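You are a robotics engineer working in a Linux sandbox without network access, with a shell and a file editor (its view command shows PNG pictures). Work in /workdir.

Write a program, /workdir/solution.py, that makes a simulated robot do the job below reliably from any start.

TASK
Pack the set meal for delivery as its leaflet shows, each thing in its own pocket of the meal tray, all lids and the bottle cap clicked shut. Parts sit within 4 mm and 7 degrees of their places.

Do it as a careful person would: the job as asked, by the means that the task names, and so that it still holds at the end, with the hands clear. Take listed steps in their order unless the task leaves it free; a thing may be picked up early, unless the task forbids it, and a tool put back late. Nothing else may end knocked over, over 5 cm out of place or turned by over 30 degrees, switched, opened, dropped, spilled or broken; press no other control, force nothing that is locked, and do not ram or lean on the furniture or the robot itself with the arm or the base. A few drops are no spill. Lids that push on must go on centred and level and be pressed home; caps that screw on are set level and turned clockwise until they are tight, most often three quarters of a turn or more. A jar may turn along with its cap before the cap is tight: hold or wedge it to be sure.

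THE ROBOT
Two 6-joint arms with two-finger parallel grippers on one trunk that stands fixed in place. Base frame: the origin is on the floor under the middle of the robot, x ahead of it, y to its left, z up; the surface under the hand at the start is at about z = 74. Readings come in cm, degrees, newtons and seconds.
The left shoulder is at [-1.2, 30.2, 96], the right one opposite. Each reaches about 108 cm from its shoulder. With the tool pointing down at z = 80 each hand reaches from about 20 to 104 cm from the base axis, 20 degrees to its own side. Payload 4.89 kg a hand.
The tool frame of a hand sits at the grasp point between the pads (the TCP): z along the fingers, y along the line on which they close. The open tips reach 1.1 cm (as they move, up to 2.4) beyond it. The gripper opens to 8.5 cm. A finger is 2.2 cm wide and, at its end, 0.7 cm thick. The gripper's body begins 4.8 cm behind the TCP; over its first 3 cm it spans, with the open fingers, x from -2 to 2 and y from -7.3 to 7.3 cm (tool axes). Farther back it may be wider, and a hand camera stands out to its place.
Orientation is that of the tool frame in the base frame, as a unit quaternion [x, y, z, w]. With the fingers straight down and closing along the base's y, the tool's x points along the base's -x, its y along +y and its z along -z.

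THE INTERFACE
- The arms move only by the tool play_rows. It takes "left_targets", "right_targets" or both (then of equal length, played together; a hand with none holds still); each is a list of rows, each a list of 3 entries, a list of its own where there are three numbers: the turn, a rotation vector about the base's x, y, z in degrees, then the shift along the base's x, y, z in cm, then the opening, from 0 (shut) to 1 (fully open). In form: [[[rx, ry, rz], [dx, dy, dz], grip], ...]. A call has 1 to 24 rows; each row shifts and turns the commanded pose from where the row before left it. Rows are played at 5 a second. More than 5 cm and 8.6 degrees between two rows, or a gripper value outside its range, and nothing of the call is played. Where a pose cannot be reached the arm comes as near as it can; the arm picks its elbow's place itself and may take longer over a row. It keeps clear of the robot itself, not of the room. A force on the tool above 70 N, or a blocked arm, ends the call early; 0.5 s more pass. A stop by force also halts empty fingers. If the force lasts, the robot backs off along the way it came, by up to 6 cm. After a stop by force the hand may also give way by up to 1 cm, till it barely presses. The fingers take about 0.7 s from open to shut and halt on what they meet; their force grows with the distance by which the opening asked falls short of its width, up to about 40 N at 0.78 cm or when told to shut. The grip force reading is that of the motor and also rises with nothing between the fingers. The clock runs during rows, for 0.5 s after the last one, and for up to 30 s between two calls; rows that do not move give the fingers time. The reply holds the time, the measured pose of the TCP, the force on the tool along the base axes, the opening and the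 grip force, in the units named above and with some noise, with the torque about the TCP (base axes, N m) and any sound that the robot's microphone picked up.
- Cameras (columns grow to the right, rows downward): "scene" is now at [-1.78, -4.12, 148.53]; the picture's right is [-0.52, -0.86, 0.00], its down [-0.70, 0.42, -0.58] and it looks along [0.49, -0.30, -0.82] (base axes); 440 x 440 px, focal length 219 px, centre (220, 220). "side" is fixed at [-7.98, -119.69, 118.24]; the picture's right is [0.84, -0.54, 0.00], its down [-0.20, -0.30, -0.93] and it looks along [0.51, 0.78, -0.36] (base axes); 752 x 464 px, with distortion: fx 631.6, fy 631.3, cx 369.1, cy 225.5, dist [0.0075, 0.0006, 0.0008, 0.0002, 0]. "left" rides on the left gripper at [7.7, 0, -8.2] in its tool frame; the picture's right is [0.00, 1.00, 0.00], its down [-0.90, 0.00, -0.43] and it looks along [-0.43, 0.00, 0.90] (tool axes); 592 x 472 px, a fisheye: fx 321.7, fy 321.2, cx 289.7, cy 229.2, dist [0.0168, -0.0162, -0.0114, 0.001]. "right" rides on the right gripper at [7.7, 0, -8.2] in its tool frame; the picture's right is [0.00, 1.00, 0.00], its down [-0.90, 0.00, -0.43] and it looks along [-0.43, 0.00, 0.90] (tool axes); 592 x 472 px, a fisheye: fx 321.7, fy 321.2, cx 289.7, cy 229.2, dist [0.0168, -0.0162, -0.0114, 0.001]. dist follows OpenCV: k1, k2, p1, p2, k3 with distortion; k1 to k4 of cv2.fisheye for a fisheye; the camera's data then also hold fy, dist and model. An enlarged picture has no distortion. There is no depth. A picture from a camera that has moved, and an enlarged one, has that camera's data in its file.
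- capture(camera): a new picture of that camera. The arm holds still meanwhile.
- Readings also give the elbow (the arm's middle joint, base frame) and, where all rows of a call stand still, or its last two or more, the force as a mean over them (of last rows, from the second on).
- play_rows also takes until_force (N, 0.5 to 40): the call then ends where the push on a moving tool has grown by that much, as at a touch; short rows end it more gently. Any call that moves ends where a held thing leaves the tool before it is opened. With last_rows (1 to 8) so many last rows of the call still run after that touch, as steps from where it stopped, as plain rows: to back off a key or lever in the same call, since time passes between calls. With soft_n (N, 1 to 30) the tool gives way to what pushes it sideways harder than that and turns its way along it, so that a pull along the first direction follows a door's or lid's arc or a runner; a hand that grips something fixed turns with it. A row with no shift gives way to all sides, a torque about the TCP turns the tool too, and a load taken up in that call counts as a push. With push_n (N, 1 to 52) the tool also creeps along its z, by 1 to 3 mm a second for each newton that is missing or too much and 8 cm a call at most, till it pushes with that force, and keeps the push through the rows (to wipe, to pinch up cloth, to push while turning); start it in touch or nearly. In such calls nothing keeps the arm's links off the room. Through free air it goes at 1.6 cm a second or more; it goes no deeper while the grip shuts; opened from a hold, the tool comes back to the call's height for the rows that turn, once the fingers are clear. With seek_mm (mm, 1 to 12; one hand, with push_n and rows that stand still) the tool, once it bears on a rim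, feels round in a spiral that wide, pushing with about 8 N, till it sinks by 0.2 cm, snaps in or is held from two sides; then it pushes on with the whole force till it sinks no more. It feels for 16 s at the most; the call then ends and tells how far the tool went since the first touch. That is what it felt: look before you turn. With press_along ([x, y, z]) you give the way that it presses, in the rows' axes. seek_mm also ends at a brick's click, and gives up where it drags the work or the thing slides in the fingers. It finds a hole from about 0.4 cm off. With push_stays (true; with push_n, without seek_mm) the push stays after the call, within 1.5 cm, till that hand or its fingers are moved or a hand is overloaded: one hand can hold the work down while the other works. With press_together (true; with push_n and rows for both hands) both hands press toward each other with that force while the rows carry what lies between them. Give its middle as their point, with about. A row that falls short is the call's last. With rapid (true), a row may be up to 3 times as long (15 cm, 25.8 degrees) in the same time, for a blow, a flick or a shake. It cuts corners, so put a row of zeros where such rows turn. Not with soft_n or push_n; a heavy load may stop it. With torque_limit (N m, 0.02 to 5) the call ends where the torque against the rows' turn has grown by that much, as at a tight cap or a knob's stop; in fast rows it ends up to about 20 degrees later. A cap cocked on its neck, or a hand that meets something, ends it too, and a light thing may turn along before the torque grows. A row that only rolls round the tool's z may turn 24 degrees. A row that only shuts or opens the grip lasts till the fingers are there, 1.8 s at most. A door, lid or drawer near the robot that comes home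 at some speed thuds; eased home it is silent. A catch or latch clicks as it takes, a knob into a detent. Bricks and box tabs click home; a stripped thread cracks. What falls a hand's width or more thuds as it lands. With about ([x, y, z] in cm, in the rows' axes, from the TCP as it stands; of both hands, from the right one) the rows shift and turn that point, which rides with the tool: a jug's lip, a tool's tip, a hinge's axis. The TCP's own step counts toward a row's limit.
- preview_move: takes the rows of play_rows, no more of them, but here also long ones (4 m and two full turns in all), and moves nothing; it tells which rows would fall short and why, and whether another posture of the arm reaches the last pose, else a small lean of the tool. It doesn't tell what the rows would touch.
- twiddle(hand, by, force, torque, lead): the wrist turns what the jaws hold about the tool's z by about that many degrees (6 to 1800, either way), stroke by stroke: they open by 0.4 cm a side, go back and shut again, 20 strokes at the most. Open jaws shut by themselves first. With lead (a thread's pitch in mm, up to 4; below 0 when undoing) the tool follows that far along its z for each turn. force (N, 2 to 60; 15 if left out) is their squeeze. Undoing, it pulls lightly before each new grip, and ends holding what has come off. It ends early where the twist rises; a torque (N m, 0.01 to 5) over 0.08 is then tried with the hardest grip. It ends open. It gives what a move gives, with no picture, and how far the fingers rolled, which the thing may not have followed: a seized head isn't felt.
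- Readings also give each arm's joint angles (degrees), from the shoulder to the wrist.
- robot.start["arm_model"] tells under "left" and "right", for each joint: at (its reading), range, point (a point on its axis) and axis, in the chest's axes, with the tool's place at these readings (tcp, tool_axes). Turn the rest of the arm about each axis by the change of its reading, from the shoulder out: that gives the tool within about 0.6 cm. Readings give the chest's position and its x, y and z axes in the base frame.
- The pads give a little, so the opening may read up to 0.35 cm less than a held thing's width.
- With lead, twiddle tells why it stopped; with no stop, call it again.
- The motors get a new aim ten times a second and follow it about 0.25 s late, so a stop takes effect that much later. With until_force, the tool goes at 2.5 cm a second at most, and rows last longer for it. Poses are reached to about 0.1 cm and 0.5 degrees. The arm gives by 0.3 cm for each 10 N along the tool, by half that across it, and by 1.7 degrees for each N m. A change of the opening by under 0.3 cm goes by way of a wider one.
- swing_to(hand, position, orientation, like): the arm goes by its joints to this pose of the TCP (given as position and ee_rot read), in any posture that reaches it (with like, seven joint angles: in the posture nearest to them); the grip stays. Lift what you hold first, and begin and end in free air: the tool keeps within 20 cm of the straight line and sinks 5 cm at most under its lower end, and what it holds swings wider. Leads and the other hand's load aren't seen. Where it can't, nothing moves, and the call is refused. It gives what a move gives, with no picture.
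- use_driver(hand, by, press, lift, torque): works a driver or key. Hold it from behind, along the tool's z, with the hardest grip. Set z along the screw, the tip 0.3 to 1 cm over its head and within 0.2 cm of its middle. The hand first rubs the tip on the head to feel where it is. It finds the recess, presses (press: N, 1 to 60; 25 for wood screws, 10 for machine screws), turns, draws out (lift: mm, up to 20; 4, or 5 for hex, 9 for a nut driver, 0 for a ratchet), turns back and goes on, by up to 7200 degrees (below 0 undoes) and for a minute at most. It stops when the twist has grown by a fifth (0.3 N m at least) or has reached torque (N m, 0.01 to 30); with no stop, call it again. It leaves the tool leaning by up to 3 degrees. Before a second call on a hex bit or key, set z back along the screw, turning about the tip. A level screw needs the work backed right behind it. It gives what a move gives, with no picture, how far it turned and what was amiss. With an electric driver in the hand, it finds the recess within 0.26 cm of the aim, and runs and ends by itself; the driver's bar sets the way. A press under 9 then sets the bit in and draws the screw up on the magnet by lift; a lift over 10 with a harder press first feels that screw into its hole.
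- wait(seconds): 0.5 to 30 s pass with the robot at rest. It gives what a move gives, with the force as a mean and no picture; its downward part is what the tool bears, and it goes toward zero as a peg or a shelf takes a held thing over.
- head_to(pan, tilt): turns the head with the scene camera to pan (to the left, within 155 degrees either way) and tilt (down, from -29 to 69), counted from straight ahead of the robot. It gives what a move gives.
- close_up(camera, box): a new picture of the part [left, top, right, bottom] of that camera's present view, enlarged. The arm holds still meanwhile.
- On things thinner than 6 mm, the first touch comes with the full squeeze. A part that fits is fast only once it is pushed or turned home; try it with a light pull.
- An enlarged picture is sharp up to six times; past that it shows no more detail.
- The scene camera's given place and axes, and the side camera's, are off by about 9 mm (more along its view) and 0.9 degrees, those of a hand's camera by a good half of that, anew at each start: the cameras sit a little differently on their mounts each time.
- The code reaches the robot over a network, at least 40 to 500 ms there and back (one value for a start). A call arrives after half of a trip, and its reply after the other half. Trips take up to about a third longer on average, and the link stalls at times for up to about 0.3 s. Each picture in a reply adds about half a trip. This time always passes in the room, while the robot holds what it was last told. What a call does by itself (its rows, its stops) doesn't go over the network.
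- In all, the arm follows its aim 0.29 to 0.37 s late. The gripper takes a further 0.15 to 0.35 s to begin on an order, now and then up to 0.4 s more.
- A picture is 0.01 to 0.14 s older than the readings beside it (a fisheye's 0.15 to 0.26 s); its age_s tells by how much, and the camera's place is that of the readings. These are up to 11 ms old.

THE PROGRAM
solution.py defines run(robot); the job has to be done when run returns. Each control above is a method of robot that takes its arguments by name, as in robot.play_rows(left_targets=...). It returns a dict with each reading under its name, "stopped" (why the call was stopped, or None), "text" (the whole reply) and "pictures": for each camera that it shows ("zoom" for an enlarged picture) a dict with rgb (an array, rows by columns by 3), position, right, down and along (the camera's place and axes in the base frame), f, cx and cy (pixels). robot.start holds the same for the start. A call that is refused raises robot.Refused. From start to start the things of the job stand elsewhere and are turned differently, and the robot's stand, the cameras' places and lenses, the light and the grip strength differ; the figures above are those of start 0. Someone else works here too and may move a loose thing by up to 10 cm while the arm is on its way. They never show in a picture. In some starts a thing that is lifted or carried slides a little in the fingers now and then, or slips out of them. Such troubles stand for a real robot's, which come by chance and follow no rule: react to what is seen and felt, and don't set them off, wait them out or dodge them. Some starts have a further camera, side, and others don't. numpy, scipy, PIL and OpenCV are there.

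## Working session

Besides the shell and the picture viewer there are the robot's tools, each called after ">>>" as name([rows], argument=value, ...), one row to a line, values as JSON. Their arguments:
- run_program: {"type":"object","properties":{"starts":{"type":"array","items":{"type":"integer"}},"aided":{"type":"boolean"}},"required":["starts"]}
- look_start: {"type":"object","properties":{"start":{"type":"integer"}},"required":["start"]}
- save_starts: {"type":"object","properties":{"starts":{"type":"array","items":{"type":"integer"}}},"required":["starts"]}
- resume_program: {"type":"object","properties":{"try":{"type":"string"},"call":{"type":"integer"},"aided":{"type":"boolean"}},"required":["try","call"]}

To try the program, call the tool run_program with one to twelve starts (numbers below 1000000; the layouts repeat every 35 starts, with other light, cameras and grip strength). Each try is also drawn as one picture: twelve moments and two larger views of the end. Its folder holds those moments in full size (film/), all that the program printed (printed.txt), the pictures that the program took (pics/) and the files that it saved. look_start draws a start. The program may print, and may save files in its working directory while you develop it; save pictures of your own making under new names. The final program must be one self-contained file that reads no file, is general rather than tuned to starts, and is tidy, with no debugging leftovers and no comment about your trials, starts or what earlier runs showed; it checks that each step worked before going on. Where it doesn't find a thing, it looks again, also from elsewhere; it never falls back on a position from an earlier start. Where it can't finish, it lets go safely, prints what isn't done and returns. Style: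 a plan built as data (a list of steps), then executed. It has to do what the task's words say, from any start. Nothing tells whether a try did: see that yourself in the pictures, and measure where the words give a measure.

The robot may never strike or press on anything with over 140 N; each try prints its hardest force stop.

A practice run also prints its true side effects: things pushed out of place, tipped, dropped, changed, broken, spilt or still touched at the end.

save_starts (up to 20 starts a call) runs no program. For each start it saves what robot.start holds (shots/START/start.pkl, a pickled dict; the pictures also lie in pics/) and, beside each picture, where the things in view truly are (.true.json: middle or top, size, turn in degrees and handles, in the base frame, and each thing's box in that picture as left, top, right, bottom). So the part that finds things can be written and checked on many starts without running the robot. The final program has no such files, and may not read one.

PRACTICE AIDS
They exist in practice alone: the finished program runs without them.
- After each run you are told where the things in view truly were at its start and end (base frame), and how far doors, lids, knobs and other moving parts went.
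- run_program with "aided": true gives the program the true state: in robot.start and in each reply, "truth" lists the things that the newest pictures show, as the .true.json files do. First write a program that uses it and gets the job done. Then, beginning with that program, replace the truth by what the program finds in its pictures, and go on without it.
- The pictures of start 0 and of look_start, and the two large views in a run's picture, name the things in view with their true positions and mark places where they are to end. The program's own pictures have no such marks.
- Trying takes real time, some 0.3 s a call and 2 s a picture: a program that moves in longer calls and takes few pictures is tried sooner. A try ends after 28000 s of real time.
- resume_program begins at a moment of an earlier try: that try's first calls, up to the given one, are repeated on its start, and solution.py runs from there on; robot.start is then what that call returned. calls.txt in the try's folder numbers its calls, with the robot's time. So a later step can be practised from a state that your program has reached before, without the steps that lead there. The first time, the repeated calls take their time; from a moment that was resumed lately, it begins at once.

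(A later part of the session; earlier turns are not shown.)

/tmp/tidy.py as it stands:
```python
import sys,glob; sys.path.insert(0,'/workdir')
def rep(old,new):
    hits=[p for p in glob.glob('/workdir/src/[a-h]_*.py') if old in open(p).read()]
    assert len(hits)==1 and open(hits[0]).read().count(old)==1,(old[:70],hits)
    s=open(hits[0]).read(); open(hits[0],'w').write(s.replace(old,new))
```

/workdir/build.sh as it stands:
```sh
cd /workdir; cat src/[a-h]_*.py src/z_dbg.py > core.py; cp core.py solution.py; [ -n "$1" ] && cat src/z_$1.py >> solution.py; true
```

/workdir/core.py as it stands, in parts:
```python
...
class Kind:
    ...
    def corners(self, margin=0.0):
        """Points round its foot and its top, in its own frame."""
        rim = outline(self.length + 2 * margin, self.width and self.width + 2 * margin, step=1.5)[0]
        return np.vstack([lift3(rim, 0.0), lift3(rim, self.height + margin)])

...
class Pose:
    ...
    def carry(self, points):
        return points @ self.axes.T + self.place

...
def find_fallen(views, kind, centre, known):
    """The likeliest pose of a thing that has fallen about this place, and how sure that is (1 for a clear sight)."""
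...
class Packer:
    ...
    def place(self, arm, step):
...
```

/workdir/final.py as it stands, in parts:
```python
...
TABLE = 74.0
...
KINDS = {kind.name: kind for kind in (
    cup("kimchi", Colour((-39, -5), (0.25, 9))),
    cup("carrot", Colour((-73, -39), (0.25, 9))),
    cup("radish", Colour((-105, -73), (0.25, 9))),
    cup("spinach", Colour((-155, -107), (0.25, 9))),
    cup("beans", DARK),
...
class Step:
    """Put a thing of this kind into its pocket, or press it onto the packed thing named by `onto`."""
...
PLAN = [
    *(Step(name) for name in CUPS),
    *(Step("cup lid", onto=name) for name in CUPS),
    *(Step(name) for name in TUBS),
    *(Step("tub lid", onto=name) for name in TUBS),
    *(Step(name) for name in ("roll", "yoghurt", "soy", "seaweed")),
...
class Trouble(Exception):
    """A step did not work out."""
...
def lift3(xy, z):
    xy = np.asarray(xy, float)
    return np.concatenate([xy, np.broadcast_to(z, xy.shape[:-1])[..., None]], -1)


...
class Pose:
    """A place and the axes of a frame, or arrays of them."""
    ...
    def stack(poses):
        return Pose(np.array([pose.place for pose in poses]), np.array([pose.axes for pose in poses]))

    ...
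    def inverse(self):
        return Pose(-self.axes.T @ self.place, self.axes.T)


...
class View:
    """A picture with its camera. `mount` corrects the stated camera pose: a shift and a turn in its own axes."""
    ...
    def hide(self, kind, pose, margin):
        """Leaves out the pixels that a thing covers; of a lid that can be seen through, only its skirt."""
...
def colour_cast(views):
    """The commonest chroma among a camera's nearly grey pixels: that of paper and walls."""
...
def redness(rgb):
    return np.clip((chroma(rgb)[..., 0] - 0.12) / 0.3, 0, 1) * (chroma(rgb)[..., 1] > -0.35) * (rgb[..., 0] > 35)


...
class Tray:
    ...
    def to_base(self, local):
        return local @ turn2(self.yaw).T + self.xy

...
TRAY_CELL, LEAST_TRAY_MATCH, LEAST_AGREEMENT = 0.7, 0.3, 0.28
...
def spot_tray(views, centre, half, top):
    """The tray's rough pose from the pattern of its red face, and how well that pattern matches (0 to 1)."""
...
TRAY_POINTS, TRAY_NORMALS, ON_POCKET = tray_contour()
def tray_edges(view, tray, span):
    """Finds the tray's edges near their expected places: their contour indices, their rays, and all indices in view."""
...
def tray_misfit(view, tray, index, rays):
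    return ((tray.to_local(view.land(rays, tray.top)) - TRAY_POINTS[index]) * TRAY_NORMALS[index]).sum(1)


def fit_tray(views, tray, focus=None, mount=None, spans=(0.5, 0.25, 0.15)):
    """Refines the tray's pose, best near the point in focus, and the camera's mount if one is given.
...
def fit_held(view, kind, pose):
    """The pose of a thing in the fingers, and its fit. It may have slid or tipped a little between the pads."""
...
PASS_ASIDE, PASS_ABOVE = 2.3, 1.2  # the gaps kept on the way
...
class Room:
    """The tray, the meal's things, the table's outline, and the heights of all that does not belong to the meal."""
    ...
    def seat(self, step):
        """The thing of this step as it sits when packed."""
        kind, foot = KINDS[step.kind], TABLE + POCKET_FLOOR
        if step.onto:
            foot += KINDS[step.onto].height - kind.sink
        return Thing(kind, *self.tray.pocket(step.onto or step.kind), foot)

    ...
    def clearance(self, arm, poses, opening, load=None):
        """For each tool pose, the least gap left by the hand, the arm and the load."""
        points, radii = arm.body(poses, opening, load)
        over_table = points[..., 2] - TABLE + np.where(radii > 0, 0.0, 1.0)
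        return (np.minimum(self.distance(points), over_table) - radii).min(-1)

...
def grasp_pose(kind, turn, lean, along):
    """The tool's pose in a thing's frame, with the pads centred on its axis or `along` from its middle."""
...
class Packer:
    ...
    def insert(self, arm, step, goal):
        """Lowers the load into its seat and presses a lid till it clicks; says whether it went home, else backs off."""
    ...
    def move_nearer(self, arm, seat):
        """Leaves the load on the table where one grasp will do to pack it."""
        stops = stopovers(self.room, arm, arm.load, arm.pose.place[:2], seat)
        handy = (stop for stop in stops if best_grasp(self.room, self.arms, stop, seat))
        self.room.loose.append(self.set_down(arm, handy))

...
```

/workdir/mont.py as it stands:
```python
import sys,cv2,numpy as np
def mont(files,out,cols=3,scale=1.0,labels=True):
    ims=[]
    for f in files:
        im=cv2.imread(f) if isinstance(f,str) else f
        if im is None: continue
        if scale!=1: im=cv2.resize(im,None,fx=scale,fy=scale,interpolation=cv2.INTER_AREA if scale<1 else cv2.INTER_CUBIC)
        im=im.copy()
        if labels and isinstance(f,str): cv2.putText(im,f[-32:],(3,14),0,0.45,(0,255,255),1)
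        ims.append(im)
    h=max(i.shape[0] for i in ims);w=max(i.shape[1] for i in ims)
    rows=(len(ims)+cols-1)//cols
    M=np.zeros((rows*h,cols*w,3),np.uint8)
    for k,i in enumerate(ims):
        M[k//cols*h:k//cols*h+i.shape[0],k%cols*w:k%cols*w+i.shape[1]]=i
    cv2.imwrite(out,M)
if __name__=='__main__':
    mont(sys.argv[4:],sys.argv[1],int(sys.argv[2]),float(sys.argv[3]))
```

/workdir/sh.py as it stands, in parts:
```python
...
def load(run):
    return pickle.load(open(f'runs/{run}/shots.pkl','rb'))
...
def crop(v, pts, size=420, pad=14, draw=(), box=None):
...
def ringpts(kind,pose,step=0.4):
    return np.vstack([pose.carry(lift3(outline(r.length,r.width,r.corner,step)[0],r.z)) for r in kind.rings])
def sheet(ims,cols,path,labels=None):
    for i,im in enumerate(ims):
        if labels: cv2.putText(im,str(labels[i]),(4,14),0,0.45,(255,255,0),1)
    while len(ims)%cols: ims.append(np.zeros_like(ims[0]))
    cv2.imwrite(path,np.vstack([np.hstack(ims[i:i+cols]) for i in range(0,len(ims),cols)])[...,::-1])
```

```bash
cd /workdir && sh build.sh && cp final.py solution.py && cat > un.py <<'EOF'
"""views of an unaided run"""
import json, glob, numpy as np, cv2
from sh import *
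np.set_printoptions(precision=2,suppress=True,linewidth=190)
CAM=Pose(np.array([7.7,0,-8.2]),np.array([[0,1,0],[-0.903,0,-0.43],[-0.43,0,0.903]]).T)
def uview(run,n,width=8.5,mount=np.zeros(6),cast=np.zeros(2)):
    f=glob.glob(f'runs/{run}/pics/{n:03d}_[lr]*.json')[0]; pic=json.load(open(f)); hand=f.split('_')[-1][:-5]
    pic['rgb']=cv2.imread(f[:-4]+'png')[...,::-1].copy()
    cam=Pose(np.array(pic['position']),np.stack([pic['right'],pic['down'],pic['along']],1))
    return View({'pictures':{hand:pic}},hand,cam@CAM.inverse(),width,mount,cast)
def calib(run,ns,xy):
    V=[uview(run,n) for n in ns]
    tray=spot_tray(V[:1],np.array(xy),8,75.6)[0]
    tray,mount,share,_=fit_tray(V,tray,mount=np.zeros(6),spans=(1.2,0.8,0.5,0.25,0.15,0.15))
    return tray,mount,colour_cast(V)
EOF
cat > t_glare.py <<'EOF'
from un import *
run='027_start22'
tray,mount,cast=calib(run,[6,8,11,15,18],[65.2,-11.5]); print(tray,mount,cast)
R=Room(tray); R.done=PLAN[:14]
ims=[]
for n in (336,342):
    v=uview(run,n,4.0,mount,cast); kind=KINDS['roll']
    pose,sc=fit_held(v,kind,v.tool@grasp_pose(kind,0,0,0).inverse()); print(pose.place,sc)
    v.hide(kind,pose,0.1)
    for t in R.packed: v.hide(t.kind,t.pose,0.05)
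    t2,_,share,count=fit_tray([v],tray,R.seat(Step('roll')).xy); print(t2,share,count)
    index,rays,seen=tray_edges(v,t2,0.15); ok=np.abs(tray_misfit(v,t2,index,rays))<0.1
    print((TRAY_NORMALS[index[ok]]**2).sum(0),(TRAY_NORMALS[seen]**2).sum(0))
    P=lambda i: lift3(t2.to_base(TRAY_POINTS[i]),75.6)
    ims.append(crop(v,P(seen),700,draw=[(P(seen),(255,255,0)),(P(index[ok]),(0,255,0))]))
sheet(ims,2,'/tmp/a.png')
EOF
OPENBLAS_NUM_THREADS=1 python t_glare.py
```

```text
Tray(xy=array([ 65.28, -11.67]), yaw=-133.71307894607955, top=75.6) [ 0.15  0.53  0.34 -0.75  0.59  0.58] [ 0.01 -0.01]
[62.08  1.06 78.61] 0.5091043152017586
Tray(xy=array([ 65.3 , -11.66]), yaw=-133.69963335814822, top=75.6) 0.15629073878936883 60
[ 3. 57.] [19.19 68.81]
[62.14  1.38 78.59] 0.5189388514974609
Tray(xy=array([ 65.33, -11.64]), yaw=-133.71165671395445, top=75.6) 0.10586344807228432 55
[ 3. 54.] [18.89 68.11]
```

View /tmp/a.png

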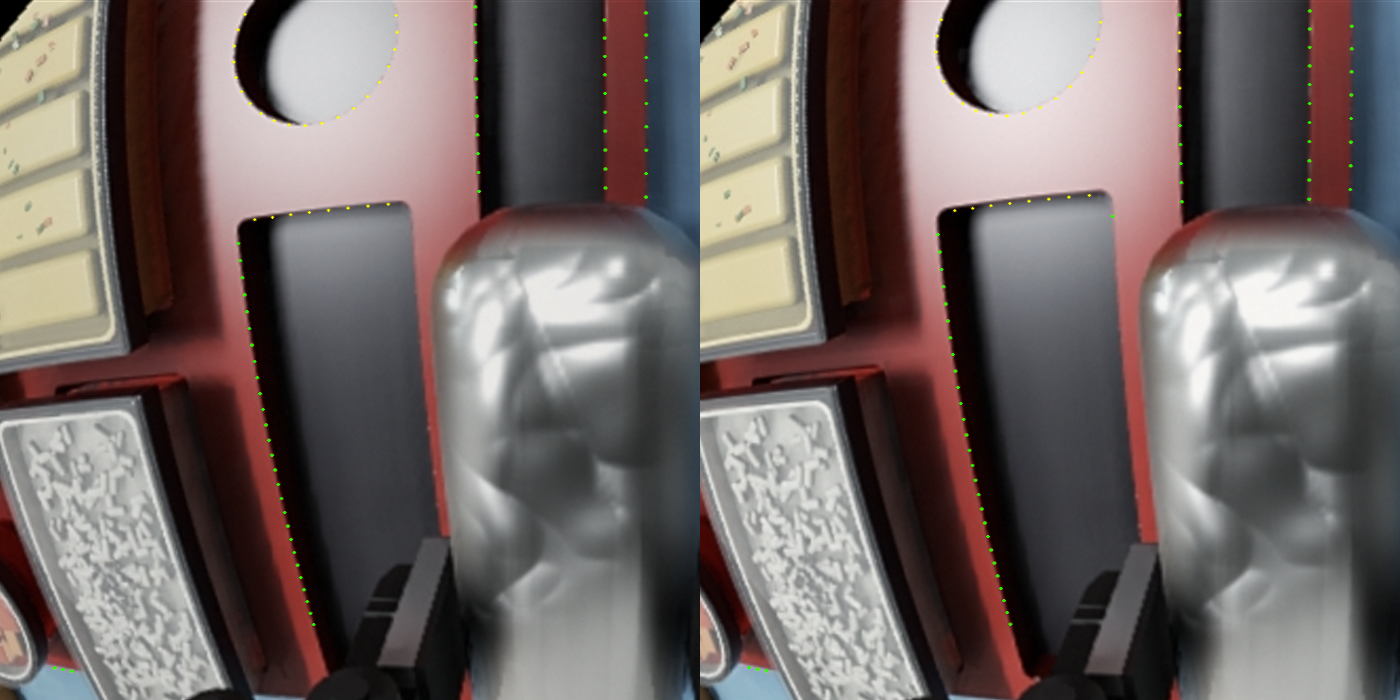

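```bash
cd /workdir && cat > t_rollf.py <<'EOF'
from un import *
import core, sys
run='027_start22'
tray,mount,cast=calib(run,[6,8,11,15,18],[65.2,-11.5])
trl,ml,cl=calib(run,[24,27,29,33,36],[65.2,-11.5])
R=Room(tray); R.done=PLAN[:14]; kind=KINDS['roll']
sets=[[367,369,371,373,375],[378,381,383,385,387],[465,468,470,472,474],[490,492,494,496,498],[511,513,515,517,519],[576,578,580,582,584],[752,755,757,759,761],[772,774,776,778,780],[791,793,795,797,799],[877,879,881,883,885]]
ims=[]
for ns in sets:
    left=bool(glob.glob(f'runs/{run}/pics/{ns[0]}_left.png'))
    V=[uview(run,n,8.5,ml if left else mount,cl if left else cast) for n in ns]
    centre=np.mean([v.tool.place[:2] for v in V],0)
    p,s=find_fallen(V,kind,centre,R.packed)
    print(ns[0],centre,p.carry(kind.middle),'long',p.axes[:,0],'up',p.axes[:,2],round(s,2),[(round(f[0],2),round(f[1],2),round(float(np.degrees(np.arccos(f[2][1][2,2]))))) for f in []])
    ims.append(crop(V[2],p.carry(kind.corners(2)),350,draw=[(ringpts(kind,p),(255,255,0)),(p.carry(kind.corners()),(255,0,0))]))
sheet(ims,4,'/tmp/a.png',[s[0] for s in sets])
EOF
OPENBLAS_NUM_THREADS=1 python t_rollf.py
```

```text
367 [54.23  5.44] [54.43  6.3  77.09] long [0.87 0.5  0.04] up [ 0.3  -0.59  0.75] 0.68 []
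378 [53.84  7.36] [53.81  5.94 76.6 ] long [0.86 0.51 0.  ] up [ 0.19 -0.32  0.93] 0.8 []
465 [69.38 -6.56] [70.07 -7.43 79.57] long [0.71 0.7  0.07] up [-0.22  0.13  0.97] 0.73 []
490 [ 64.75 -18.99] [77.48 -6.1  77.35] long [-0.68  0.73  0.06] up [0.28 0.19 0.94] 0.99 []
511 [76.53 -6.03] [86.67  4.4  78.09] long [ 0.67 -0.7  -0.25] up [-0.27 -0.54  0.8 ] 0.76 []
576 [73.48 -5.23] [85.07  4.28 82.  ] long [ 0.64  0.75 -0.19] up [ 0.32 -0.04  0.94] 0.75 []
752 [54.39  5.53] [67.62 -6.28 80.64] long [0.66 0.75 0.03] up [-0.34  0.27  0.9 ] 1.07 []
772 [67.14 -5.75] [54.51  5.23 76.25] long [0.87 0.5  0.01] up [-0.14  0.23  0.96] 1.58 []
791 [70.69 -5.01] [70.71 -6.78 79.69] long [0.69 0.73 0.  ] up [-0.07  0.06  1.  ] 0.92 []
877 [72.02 -5.9 ] [70.69 -6.88 79.65] long [0.69 0.72 0.06] up [ 0.1  -0.18  0.98] 0.79 []
```

View /tmp/a.png

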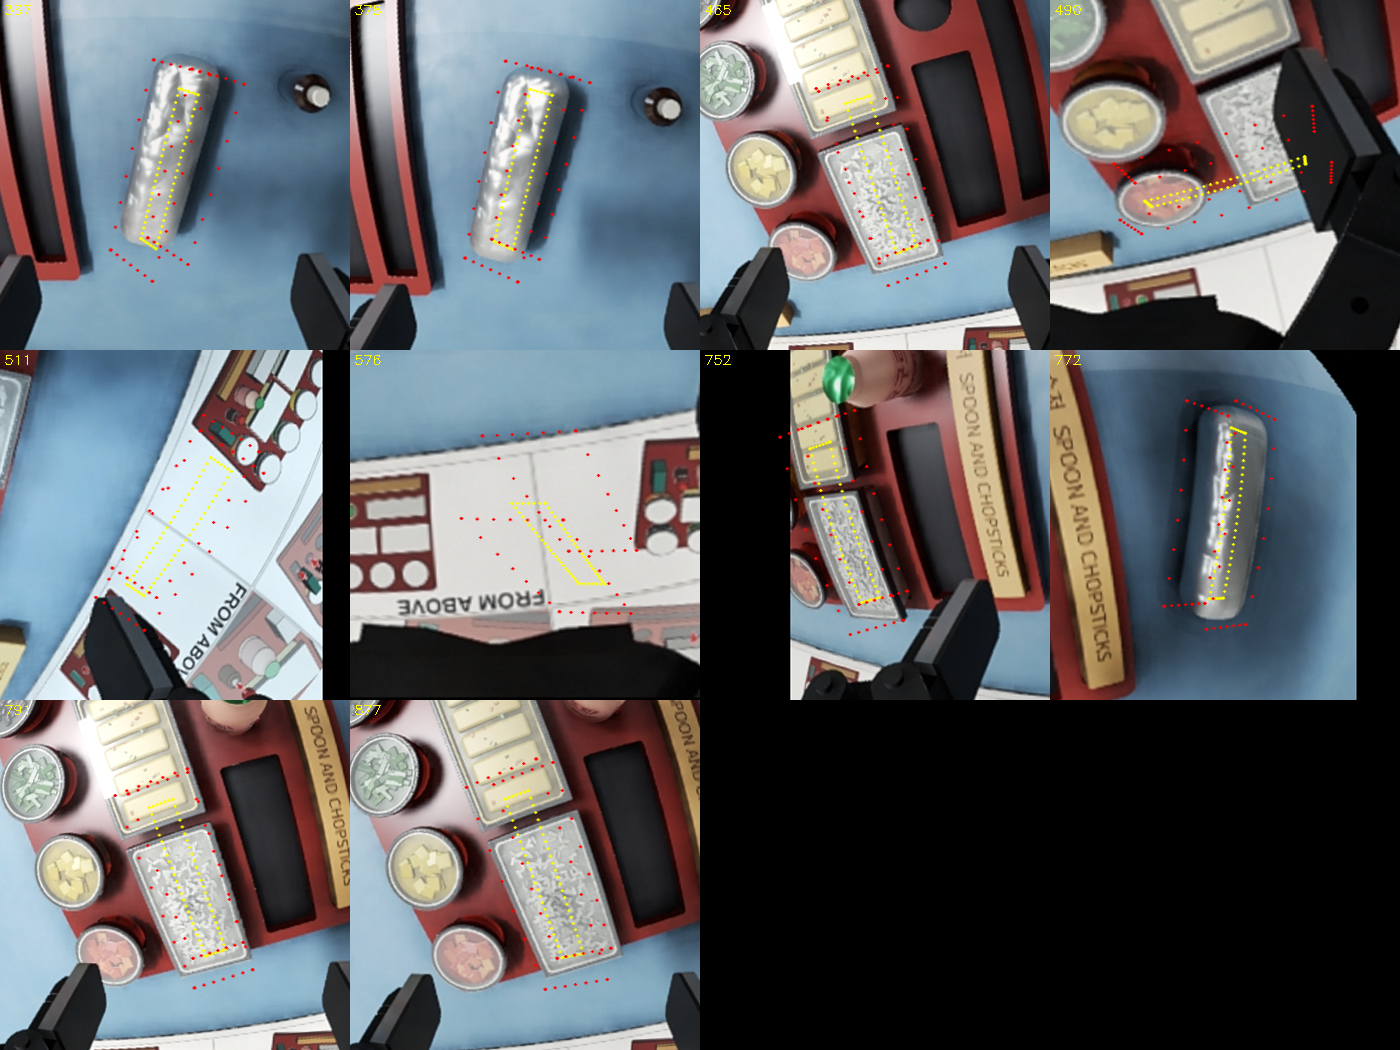

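```bash
cd /workdir && P=runs/027_start21/pics; python mont.py /tmp/a.png 4 0.6 $(for n in 313 315 326 330 348 353 371 375 393 397 405 412 421 423 430 432 443 452 465 470; do echo $P/${n}_right.png; done); P=runs/027_start24/pics; python mont.py /tmp/b.png 3 0.7 $(ls $P/*.png | tail -9); tail -32 runs/027_start24/calls.txt | tr '\n' ';'
```

```text
361 732.1 s play_rows;362 733.8 s play_rows;363 733.9 s capture;364 739.5 s play_rows;365 739.5 s capture;366 740.8 s play_rows;367 744.2 s play_rows;368 745.2 s play_rows;369 746.7 s play_rows;370 752.3 s play_rows;371 755.4 s play_rows;372 755.5 s capture;373 757.6 s play_rows;374 758.5 s play_rows;375 760.5 s play_rows;376 762.0 s play_rows;377 763.7 s play_rows;378 765.6 s play_rows;379 765.7 s capture;380 770.0 s play_rows;381 771.7 s play_rows;382 771.8 s capture;383 775.4 s play_rows;384 775.5 s capture;385 779.2 s play_rows;386 779.2 s capture;387 782.9 s play_rows;388 783.0 s capture;389 786.6 s play_rows;390 786.7 s capture;391 802.6 s play_rows;392 804.3 s play_rows;
```

View /tmp/a.png

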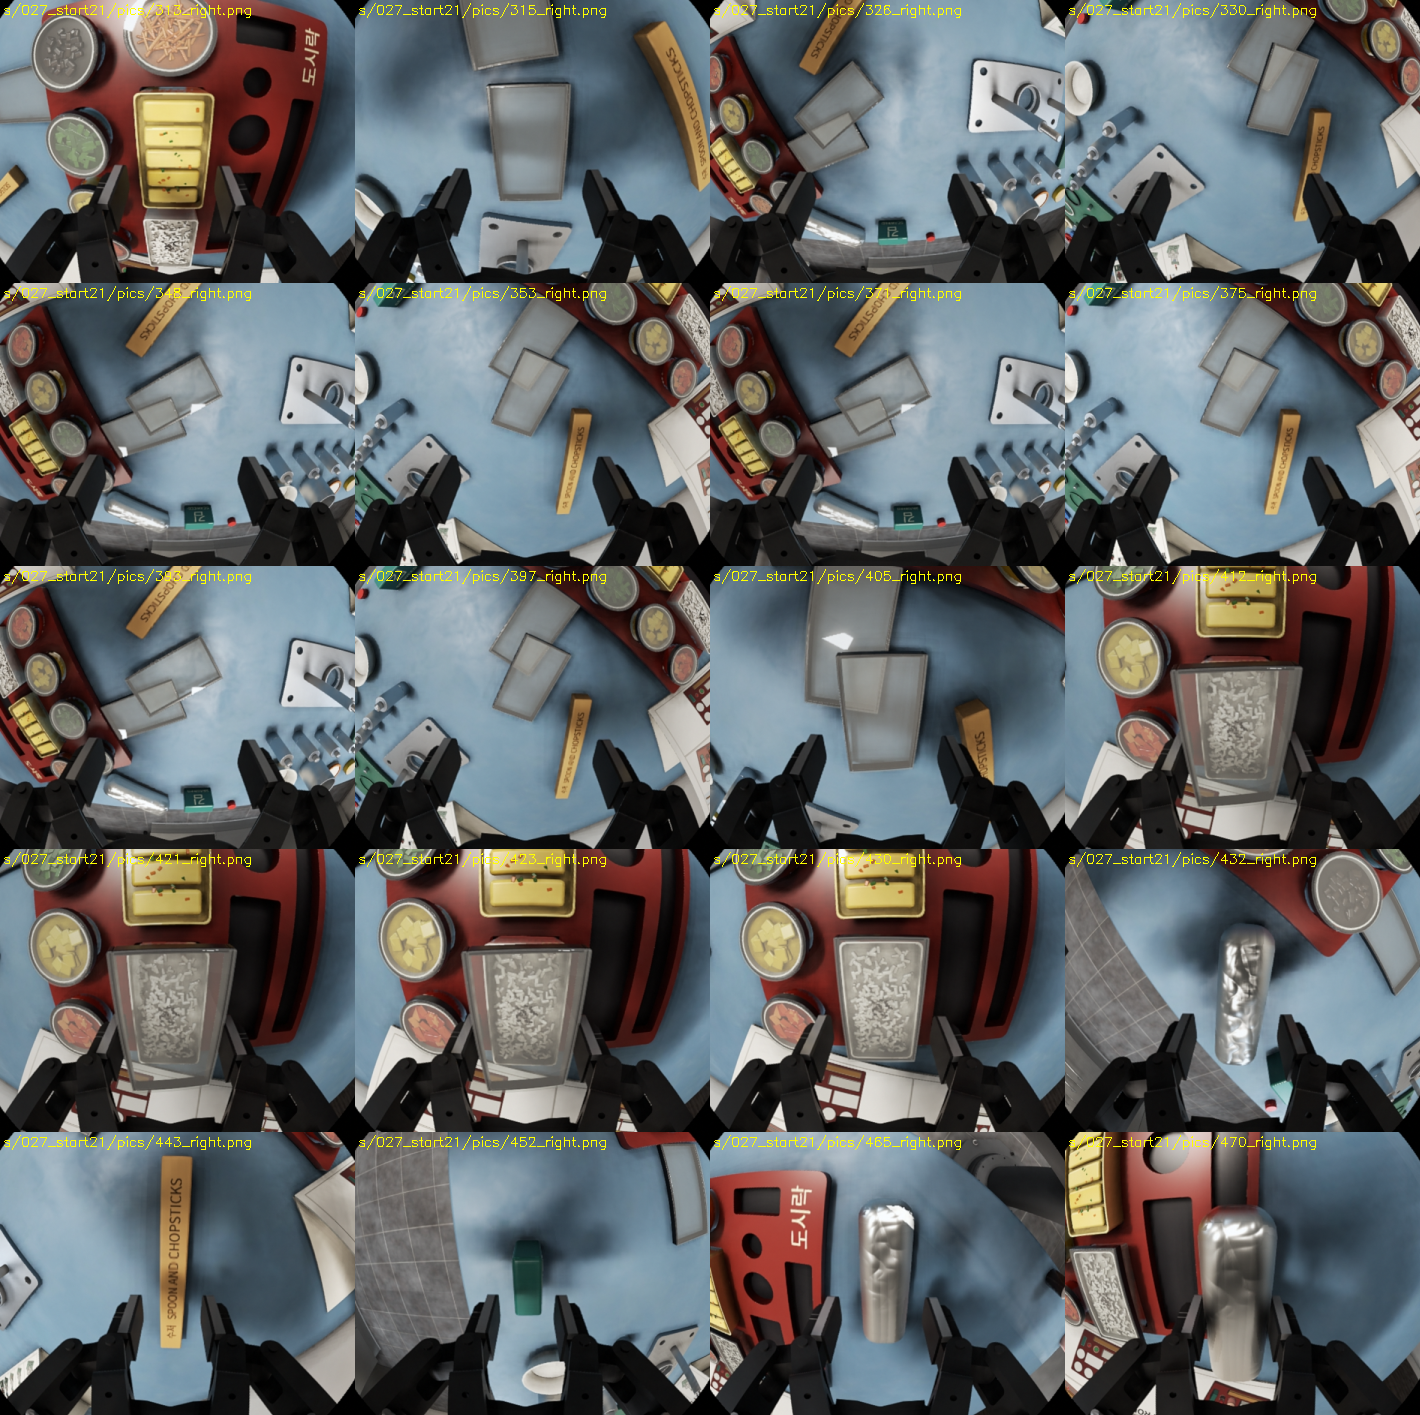

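View /tmp/b.png

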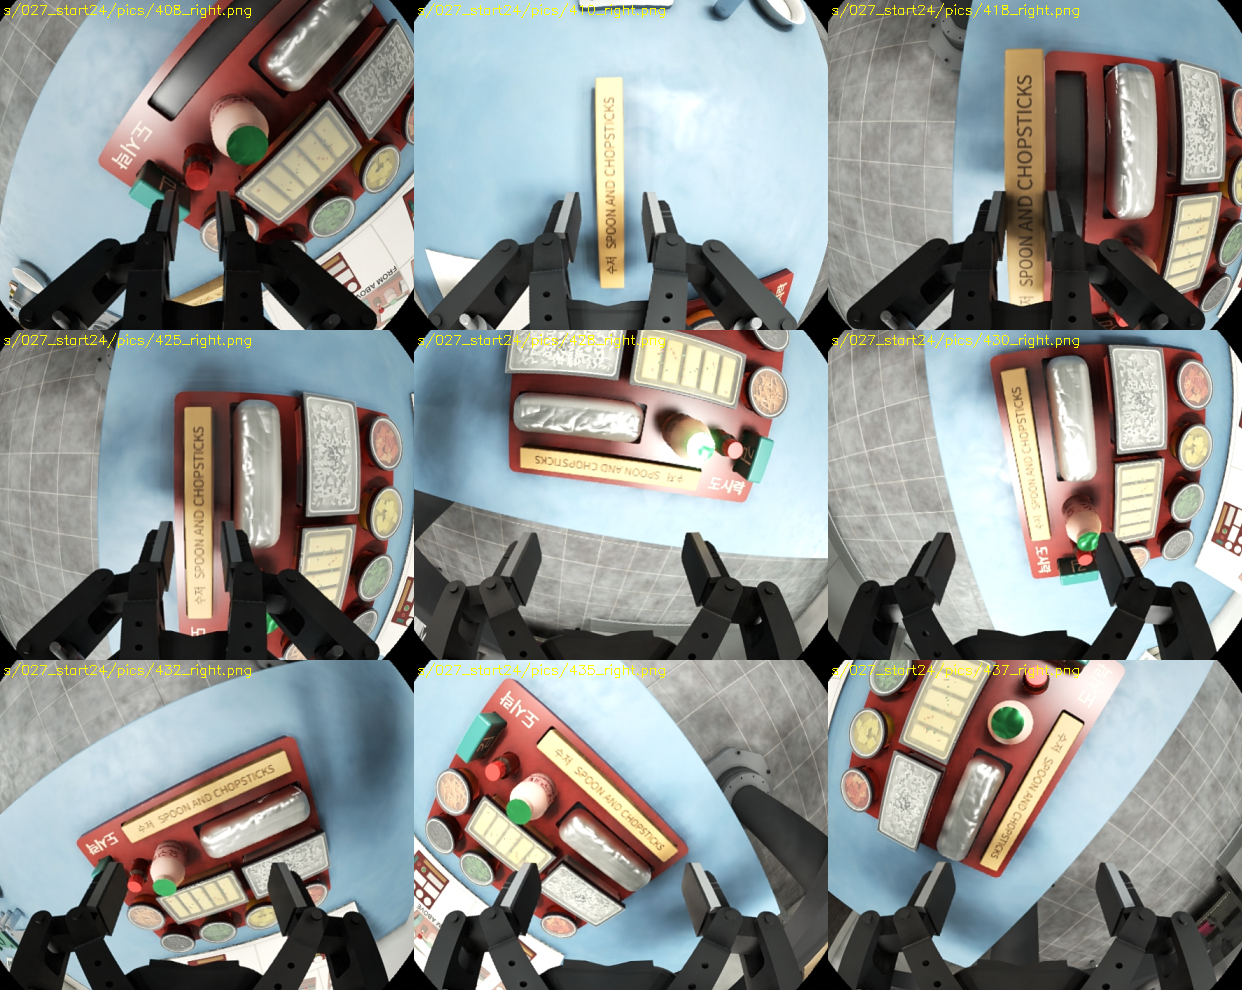

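```bash
cd /workdir && cat > t_push.py <<'EOF'
from un import *
run='027_start21'
tray,mount,cast=calib(run,[7,10,12,16,19],[45.9,-41.5]); print(tray,mount,cast)
for n in (124,133,136,144,151):
    v=uview(run,n,5.0,mount,cast); print(n,v.tool.place,round(v.tool.yaw),round(v.tool.lean))
for n,k in ((58,'kimchi'),(80,'radish'),(124,'beans'),(144,'carrot'),(151,'carrot')):
    v=uview(run,n,5.0,mount,cast); kind=KINDS[k]
    e=v.tool@grasp_pose(kind,0,round(v.tool.lean),0).inverse()
    pose,sc=fit_held(v,kind,e); print(n,k,pose.place,pose.place-e.place,round(sc,2))
v=uview(run,136,6.5,mount,cast)
im=crop(v,np.zeros((2,3)),(700,560),box=(0,0,591,471),draw=[(lift3(tray.to_base(TRAY_POINTS),75.6),(255,255,0))])
v=uview(run,144,6.5,mount,cast)
im2=crop(v,np.zeros((2,3)),(700,560),box=(0,0,591,471),draw=[(lift3(tray.to_base(TRAY_POINTS),75.6),(255,255,0))])
sheet([im,im2],2,'/tmp/a.png')
EOF
OPENBLAS_NUM_THREADS=1 python t_push.py; sed -n 112,128p runs/027_start21/calls.txt | tr '\n' ';'; echo; grep -h "SLID" runs/0[12]*/log.txt | sed 's/.*slid \[//; s/\].*//' | awk '{if ($3>0.45 || $3<-0.45 || $1>0.6 || $1<-0.6 || $5>3|| $5<-3) print}' | sort -k3 -n | tr -s ' ' | tr '\n' ';'; echo; grep "tray sought" runs/0*/log.txt | cut -c1-110
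```

```text
Tray(xy=array([ 45.74, -41.48]), yaw=-176.9942275225636, top=75.6) [ 0.03  0.07  0.18  0.08  0.19 -0.63] [ 0.02 -0.03]
124 [ 36.86 -52.65  83.98] -47 0
133 [ 35.27 -50.97  82.28] -47 0
136 [32.51 -8.41 81.9 ] 50 8
144 [ 37.4  -45.23  82.61] -27 8
151 [ 40.94 -60.1   85.24] -48 8
58 kimchi [ 59.78 -51.43  78.49] [ 0.07 -0.06  0.  ] 0.43
80 radish [ 51.57 -51.25  80.11] [ 0.04 -0.05  0.12] 0.5
124 beans [ 36.8  -52.62  80.11] [-0.06  0.03  0.  ] 0.53
144 carrot [ 37.4  -45.3   77.48] [ 0.07 -0.08 -1.12] 0.48
151 carrot [ 40.96 -60.2   79.98] [ 0.1  -0.16 -1.26] 0.5
112 235.3 s play_rows;113 236.2 s play_rows;114 238.4 s play_rows;115 244.1 s play_rows;116 245.6 s play_rows;117 245.7 s capture;118 249.8 s play_rows;119 250.0 s capture;120 254.9 s play_rows;121 255.0 s capture;122 259.9 s play_rows;123 259.9 s capture;124 262.1 s play_rows;125 263.1 s play_rows;126 264.1 s play_rows;127 265.0 s play_rows;128 265.9 s play_rows;
 1.7 -0.2 -1.29 0.09 32.8 -1.7 ;-0.24 -0. -1.04 -0.01 -0.26 1.96;-1.4 -0.01 -0.75 -0.02 -3.74 -0.32; 0.29 -0.34 -0.71 0. -0.15 -1.66; 0.13 0.01 -0.6 0. -0.39 0. ;-0.08 0.16 -0.59 0. -0.33 -0.28; 0.02 -0.07 -0.56 -0. -0.46 -0.28; 0.56 -0. -0.54 -0. 0.71 -0. ; 0.06 -0. -0.53 -0. -0.05 0.22;-0.71 0.03 -0.48 0.01 -0. -1.24;-0.04 -0.01 -0.47 -0. -0.89 0.08;-0.14 0.01 -0.4 0.01 6.88 -0.01; 0.73 -0.08 -0.34 -0. 0.77 0.2 ; 0.22 -0.02 -0.33 -0. -4.18 0. ;-0.24 -0.01 -0.3 -0.04 6.92 -0.53; 0.28 -0. -0.23 0. 10.52 -0.02; 0.64 -0. -0.22 0.03 0. -0.12; 0.16 -0.02 -0.21 0.01 7.31 0.05; 0.55 0.02 -0.2 -0. 7.35 -0.03;-0.65 0.16 -0.17 -0. 0.04 -0.1 ;-0.38 -0.06 -0.14 -0.01 4.2 -0.04; 0.43 -0.01 -0.13 -0.01 7.48 -0.29; 0.04 -0.04 -0.11 0.01 6.92 0.17; 0.17 -0.02 -0.08 0. 5.37 -0.01; 0.2 -0.01 -0.08 0. 6.35 -0.19; 0.63 0.11 -0.08 -0.04 12.05 0.59;-0.71 0.13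 -0.07 -0. 0.91 -0.18; 0.13 0.06 -0.05 -0.03 4.51 0.16; 0.14 -0.02 -0.05 0.03 6.56 -0.13; 0.11 0.02 -0.02 -0.01 3.13 -0.1 ; 0.77 -0.01 0.02 -0. 9.59 0. ; 0.74 -0.02 0.03 -0. 7.55 0.06; 0.16 -0. 0.09 0.05 3.62 -0.13; 0.36 -0.04 0.09 0.01 5.38 -0.39; 0.23 -0.06 0.1 0.01 4.35 -0.58;-0.13 -0.13 0.15 -0.07 -4.24 0.18;-1.53 -0.01 0.21 -0. 1.94 -2.28; 0.51 0.02 0.25 -0.01 4.25 0.36;-0.67 0.02 0.3 0. -0.24 -0.18;-0.83 0.01 0.33 0. -9.52 0. ;-0.09 0.02 0.54 -0. -1.79 0. ;-0.18 0.06 0.54 -0. -0.35 -0.2 ;0.02 0.01 0.56 0. 0.14 0.78; 0.06 -0.01 0.58 -0. 0.35 -0. ;-0.03 -0.13 0.6 0. -0.68 0.07;-1.15 -0.01 0.87 -0.01 0.28 0.04; 0.01 -0.03 0.99 0. 0. 0. ;-0.04 0.2 1.01 -0. 0.32 0.02;-0.15 -0.07 1.1 -0. 0.61 0. ;-0.91 0.08 1.12 0.05 -0.25 0.22; 1.67 0.12 1.14 -0. -0.32 0. ; 0.55 -0.06 1.16 0. -0.17 -0. ;
runs/016_start38/log.txt:!! tray sought [1.64 0.4 ] 3.82 0.32 0.28 225
runs/016_start40/log.txt:!! tray sought [ 2.2  -4.39] 7.44 0.61 0.67 531
runs/016_start40/log.txt:!! tray sought [-1.9  -0.54] 3.64 0.28 0.29 213
runs/016_start42/log.txt:!! tray sought [ 1.52 -0.15] -2.41 0.26 0.33 264
runs/016_start43/log.txt:!! tray sought [ 2.44 -5.91] -8.58 0.49 0.57 456
runs/016_start43/log.txt:!! tray sought [ 2.21 -9.59] -20.14 0.48 0.52 410
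runs/016_start47/log.txt:!! tray sought [ 0.02 -0.03] -0.1 0.41 0.21 164
runs/016_start47/log.txt:!! tray sought [ 0.07 -0.02] 0.02 0.5 0.29 227
runs/016_start47/log.txt:!! tray sought [-0.01 -0.03] -0.17 0.42 0.2 162
runs/016_start47/log.txt:!! tray sought [ 0.03 -0.04] -0.08 0.5 0.29 228
runs/016_start47/log.txt:!! tray sought [-0.   -0.05] -0.09 0.42 0.2 157
runs/016_start47/log.txt:!! tray sought [ 0.05 -0.04] -0.08 0.5 0.3 237
runs/016_start47/log.txt:!! tray sought [ 0.05 -0.07] -0.26 0.41 0.22 172
runs/016_start47/log.txt:!! tray sought [ 0.06 -0.09] -0.08 0.51 0.29 226
runs/016_start47/log.txt:!! tray sought [-0.04  0.05] -0.09 0.43 0.18 141
runs/016_start47/log.txt:!! tray sought [-0.02  0.04] -0.02 0.5 0.3 233
runs/016_start47/log.txt:!! tray sought [-0.   -0.04] -0.22 0.42 0.2 158
runs/016_start47/log.txt:!! tray sought [ 0.03 -0.04] -0.11 0.51 0.3 232
runs/016_start47/log.txt:!! tray sought [-0.04  0.02] -0.0 0.42 0.19 153
runs/016_start47/log.txt:!! tray sought [0.01 0.03] -0.01 0.5 0.29 226
runs/016_start47/log.txt:!! tray sought [-0.02 -0.02] -0.09 0.41 0.19 153
runs/016_start47/log.txt:!! tray sought [ 0.04 -0.01] -0.05 0.51 0.29 226
runs/022_start107/log.txt:!! tray sought [-0.04  0.04] 0.11 0.8 143
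runs/022_start107/log.txt:!! tray sought [-0.08  0.04] 0.01 0.81 146
runs/022_start107/log.txt:!! tray sought [-0.12  0.04] 0.1 0.81 146
runs/022_start107/log.txt:!! tray sought [-0.01  0.02] 0.05 0.81 141
runs/022_start107/log.txt:!! tray sought [-0.09  0.08] 0.01 0.8 145
runs/022_start116/log.txt:!! tray sought [2.87 2.73] 2.36 0.64 621
runs/022_start116/log.txt:!! tray sought [2.86 3.02] 2.62 0.65 629
runs/022_start116/log.txt:!! tray sought [ 3.32 -1.01] 1.71 0.59 597
runs/022_start116/log.txt:!! tray sought [1.25 1.29] 1.37 0.59 600
```

View /tmp/a.png

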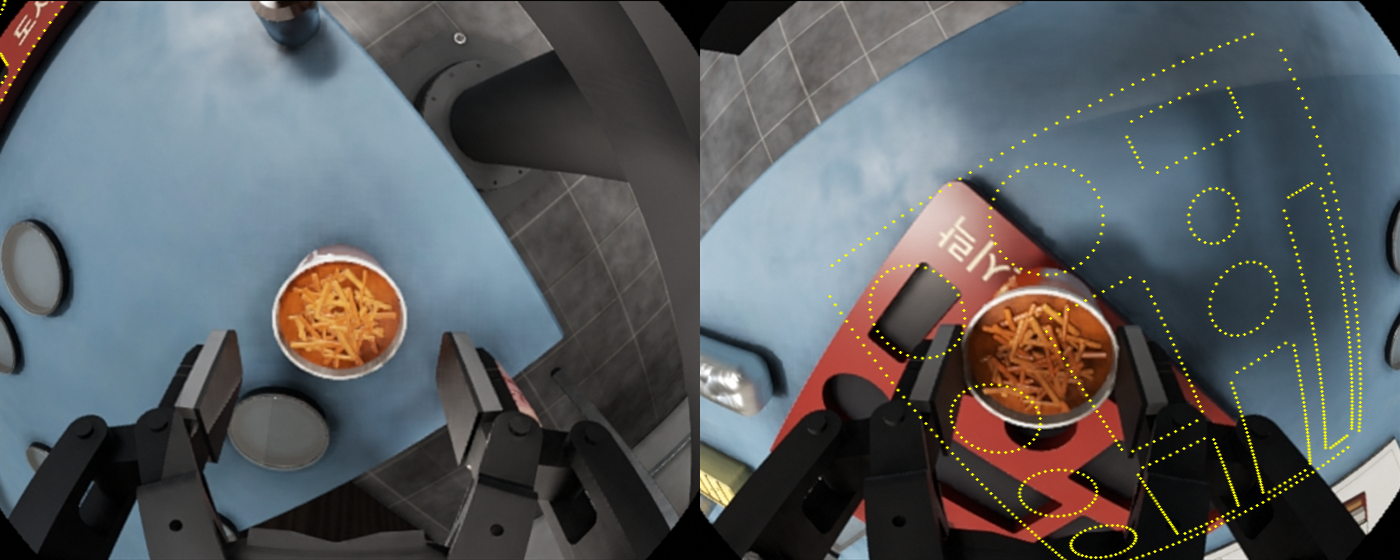

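```bash
cd /workdir && cp -r src old/src_027 && cat > /tmp/e1.py <<'EOF'
import sys; sys.path.insert(0,'/tmp')
from tidy import rep
# glare
rep("""    good = seen & (strength > 25) & (redness(face) > 0.3)
""","""    glare = (face[:, 1] > 100) & (face[:, 0] > 1.03 * face[:, 1:].max(1))
    good = seen & (strength > 25) & ((redness(face) > 0.3) | glare)
""")
rep("""        self.falls = {}  # for each kind, where one last fell
""","""        self.falls = {}  # for each kind, where one last fell
        self.tray_just_found = False
""")
rep('''        """Measures the tray anew; says whether it was about where it had been, and looks for it if not."""
''','''        """Measures the tray anew; says whether it is known from here, and else goes to look for it from above."""
''')
rep("""        if share > LEAST_AGREEMENT and count > 15:
            room.tray = tray
            return True
""","""        known, self.tray_just_found = self.tray_just_found, False
        if share > LEAST_AGREEMENT and count > 15:
            room.tray, known = tray, True
        if known:
            return True
""")
rep("""                    room.tray = tray
                    return False
""","""                    room.tray, self.tray_just_found = tray, True
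                    return False
""")
# sag
rep("""PASS_ASIDE, PASS_ABOVE = 2.3, 1.2  # the gaps kept on the way
""","""PASS_ASIDE, PASS_ABOVE = 2.3, 1.2  # the gaps kept on the way
SAG = 1.3  # how much lower a load may hang than it was gripped
""")
rep("""        for radius in np.unique(radii):
""","""        if arm.load:
            skyline[skyline > TABLE] += SAG
        for radius in np.unique(radii):
""")
rep("self.room.clearance(arm, pose, arm.width, arm.load) > 0.8:","self.room.clearance(arm, pose, arm.width, arm.load) > SAG:")
# known set-down
rep("""        else:
            raise Trouble(f"the {step.kind} would not go home")
""","""        else:
            print(f"{step}: it would not go home, and is gripped anew")
            return self.move_nearer(arm, self.room.seat(step))
""")
EOF
python /tmp/e1.py && sh build.sh && cp final.py solution.py && OPENBLAS_NUM_THREADS=1 python t_glare.py; cat t_ghost.py | head -40; cat src/z_drop.py; grep -n "def possible" -A14 src/d_find2.py
```

```text
Tray(xy=array([ 65.28, -11.67]), yaw=-133.73349691801127, top=75.6) [ 0.14  0.54  0.34 -0.75  0.59  0.6 ] [ 0.01 -0.01]
[62.09  1.06 78.61] 0.5060666754771591
Tray(xy=array([ 65.26, -11.69]), yaw=-133.74571458247198, top=75.6) 1.0 88
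[19.19 68.81] [19.19 68.81]
[62.14  1.38 78.59] 0.5154755343484612
Tray(xy=array([ 65.26, -11.7 ]), yaw=-133.76525025474027, top=75.6) 0.9470682759638579 87
[17.89 69.11] [18.89 69.11]
from t_route import *
import glob, collections
S=collections.defaultdict(list); G=collections.defaultdict(list)
for run in sorted(glob.glob('runs/01[58]_*')+glob.glob('runs/020_*')):
    run=run[5:]; R,V,r=room_of(run); grid=Grid(R.tray.xy,70,0.25)
    allowed=(R.tray.gap(grid.xy)>0.5)&(length(grid.xy-R.tray.xy)<60)&(R.depth[R.grid.index(grid.xy)]>0)&(R.distances[0][R.grid.index(grid.xy)]>0.5)
    C=spot_things(V,set(KINDS.values()),grid,TABLE,allowed)
    for k in KINDS.values():
        S[k.name].append(min(max([c.score for c in C if c.kind is k and length(c.xy-t.xy)<1],default=0) for t in R.loose if t.kind is k))
        g=[t.score for t in C if t.kind is k and all(o.gap(t.hull(-0.3)[:,:2]).min()>0 and t.gap(o.xy)>0 for o in R.loose)]
        G[k.name].append(max(g,default=0))
np.set_printoptions(precision=2)
for k in S: print('%-9s true'%k,np.sort(S[k])[[0,1,2,len(S[k])//2]],'ghost',np.sort(G[k])[[-1,-2,-3,len(S[k])//2]])


# practice only: lets things fall on purpose, to exercise the recovery
import os, random as _random
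_follow, _aim = Arm.follow, Packer.aim
DROP = dict(rng=None, seen=set(), now=None, chance=0.4)
def aim(self, arm, step, nudge):
    if DROP['rng'] is None: DROP['rng'] = _random.Random(int(1000 * abs(self.room.tray.xy.sum())))
    if step not in DROP['seen']:
        DROP['seen'].add(step)
        if DROP['rng'].random() < CHANCE.get(step.kind, CHANCE['']): DROP['now'] = self.room
    return _aim(self, arm, step, nudge)
def follow(self, poses, stride=ROW_SHIFT, rest=1):
    room = DROP['now']
    if not (room and self.load): return _follow(self, poses, stride, rest)
    DROP['now'] = None
    near = [k for k, p in enumerate(poses) if room.tray.gap(p.place[:2]) < 2.5 and k > 1] or [len(poses) - 1]
    k = max(DROP['rng'].choice(near) - 2, 0) if DROP['rng'].random() < 0.4 else DROP['rng'].randrange(min(len(poses), 16))
    rows = self.rows_through(poses[:k + 6], stride); n = len(self.rows_through(poses[:k + 1], stride))
    g = min((self.load.span + 2.0) / 8.5, 1)
    rows = [[np.round(t, 4).tolist(), np.round(s, 4).tolist(), 0 if i < n else g] for i, (t, s) in enumerate(rows)]
    before = self.pose.place[:2]
    while rows:
        m = len(rows) % 24 or 24
        self.link.call('play_rows', **{self.hand + '_targets': rows[:m]}); rows = rows[m:]
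    shift = self.pose.place[:2] - before; self.course = shift / max(length(shift), 5.0)
    name, self.load, self.opening = self.load.kind.name, None, self.width
    raise Trouble('DROP ' + name)
CHANCE = {'': 0.25, 'yoghurt': 0.6, 'soy': 0.5, 'seaweed': 0.5, 'cap': 0.6, 'roll': 0.5, 'cutlery': 0.4}
Arm.follow, Packer.aim = follow, aim
56:def possible(kind, poses, known):
57-    """For each pose, whether a thing could rest so: not steeply high up, not inside another, not as a known one."""
58-    middle, upness = poses.place + poses.axes @ kind.middle, np.abs(poses.axes[..., 2, 2])
59-    lowest = (poses.place[..., 2, None] + poses.axes[..., 2, :] @ kind.corners()[::2].T).min(-1) - TABLE
60-    free = (lowest > -0.6) & np.where(upness < 0.4, bool(kind.sides), (upness > 0.82) | (lowest < TRAY_TOP + 0.6))
61-    underside = middle[..., 2] - min(kind.height, kind.narrow) / 2
62-    for thing in known:
63-        free &= (thing.gap(middle[..., :2]) > -0.4) | (underside > thing.top - 1.0)
64-        if thing.kind is kind:
65-            free &= length(poses.place - thing.pose.place) > 1.5
66-    return free
67-
68-
69-def guess_poses(block, kind, lying, known):
70-    """The likeliest poses of a thing that may lean any way and rest at any height, with their matches, best first."""
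```

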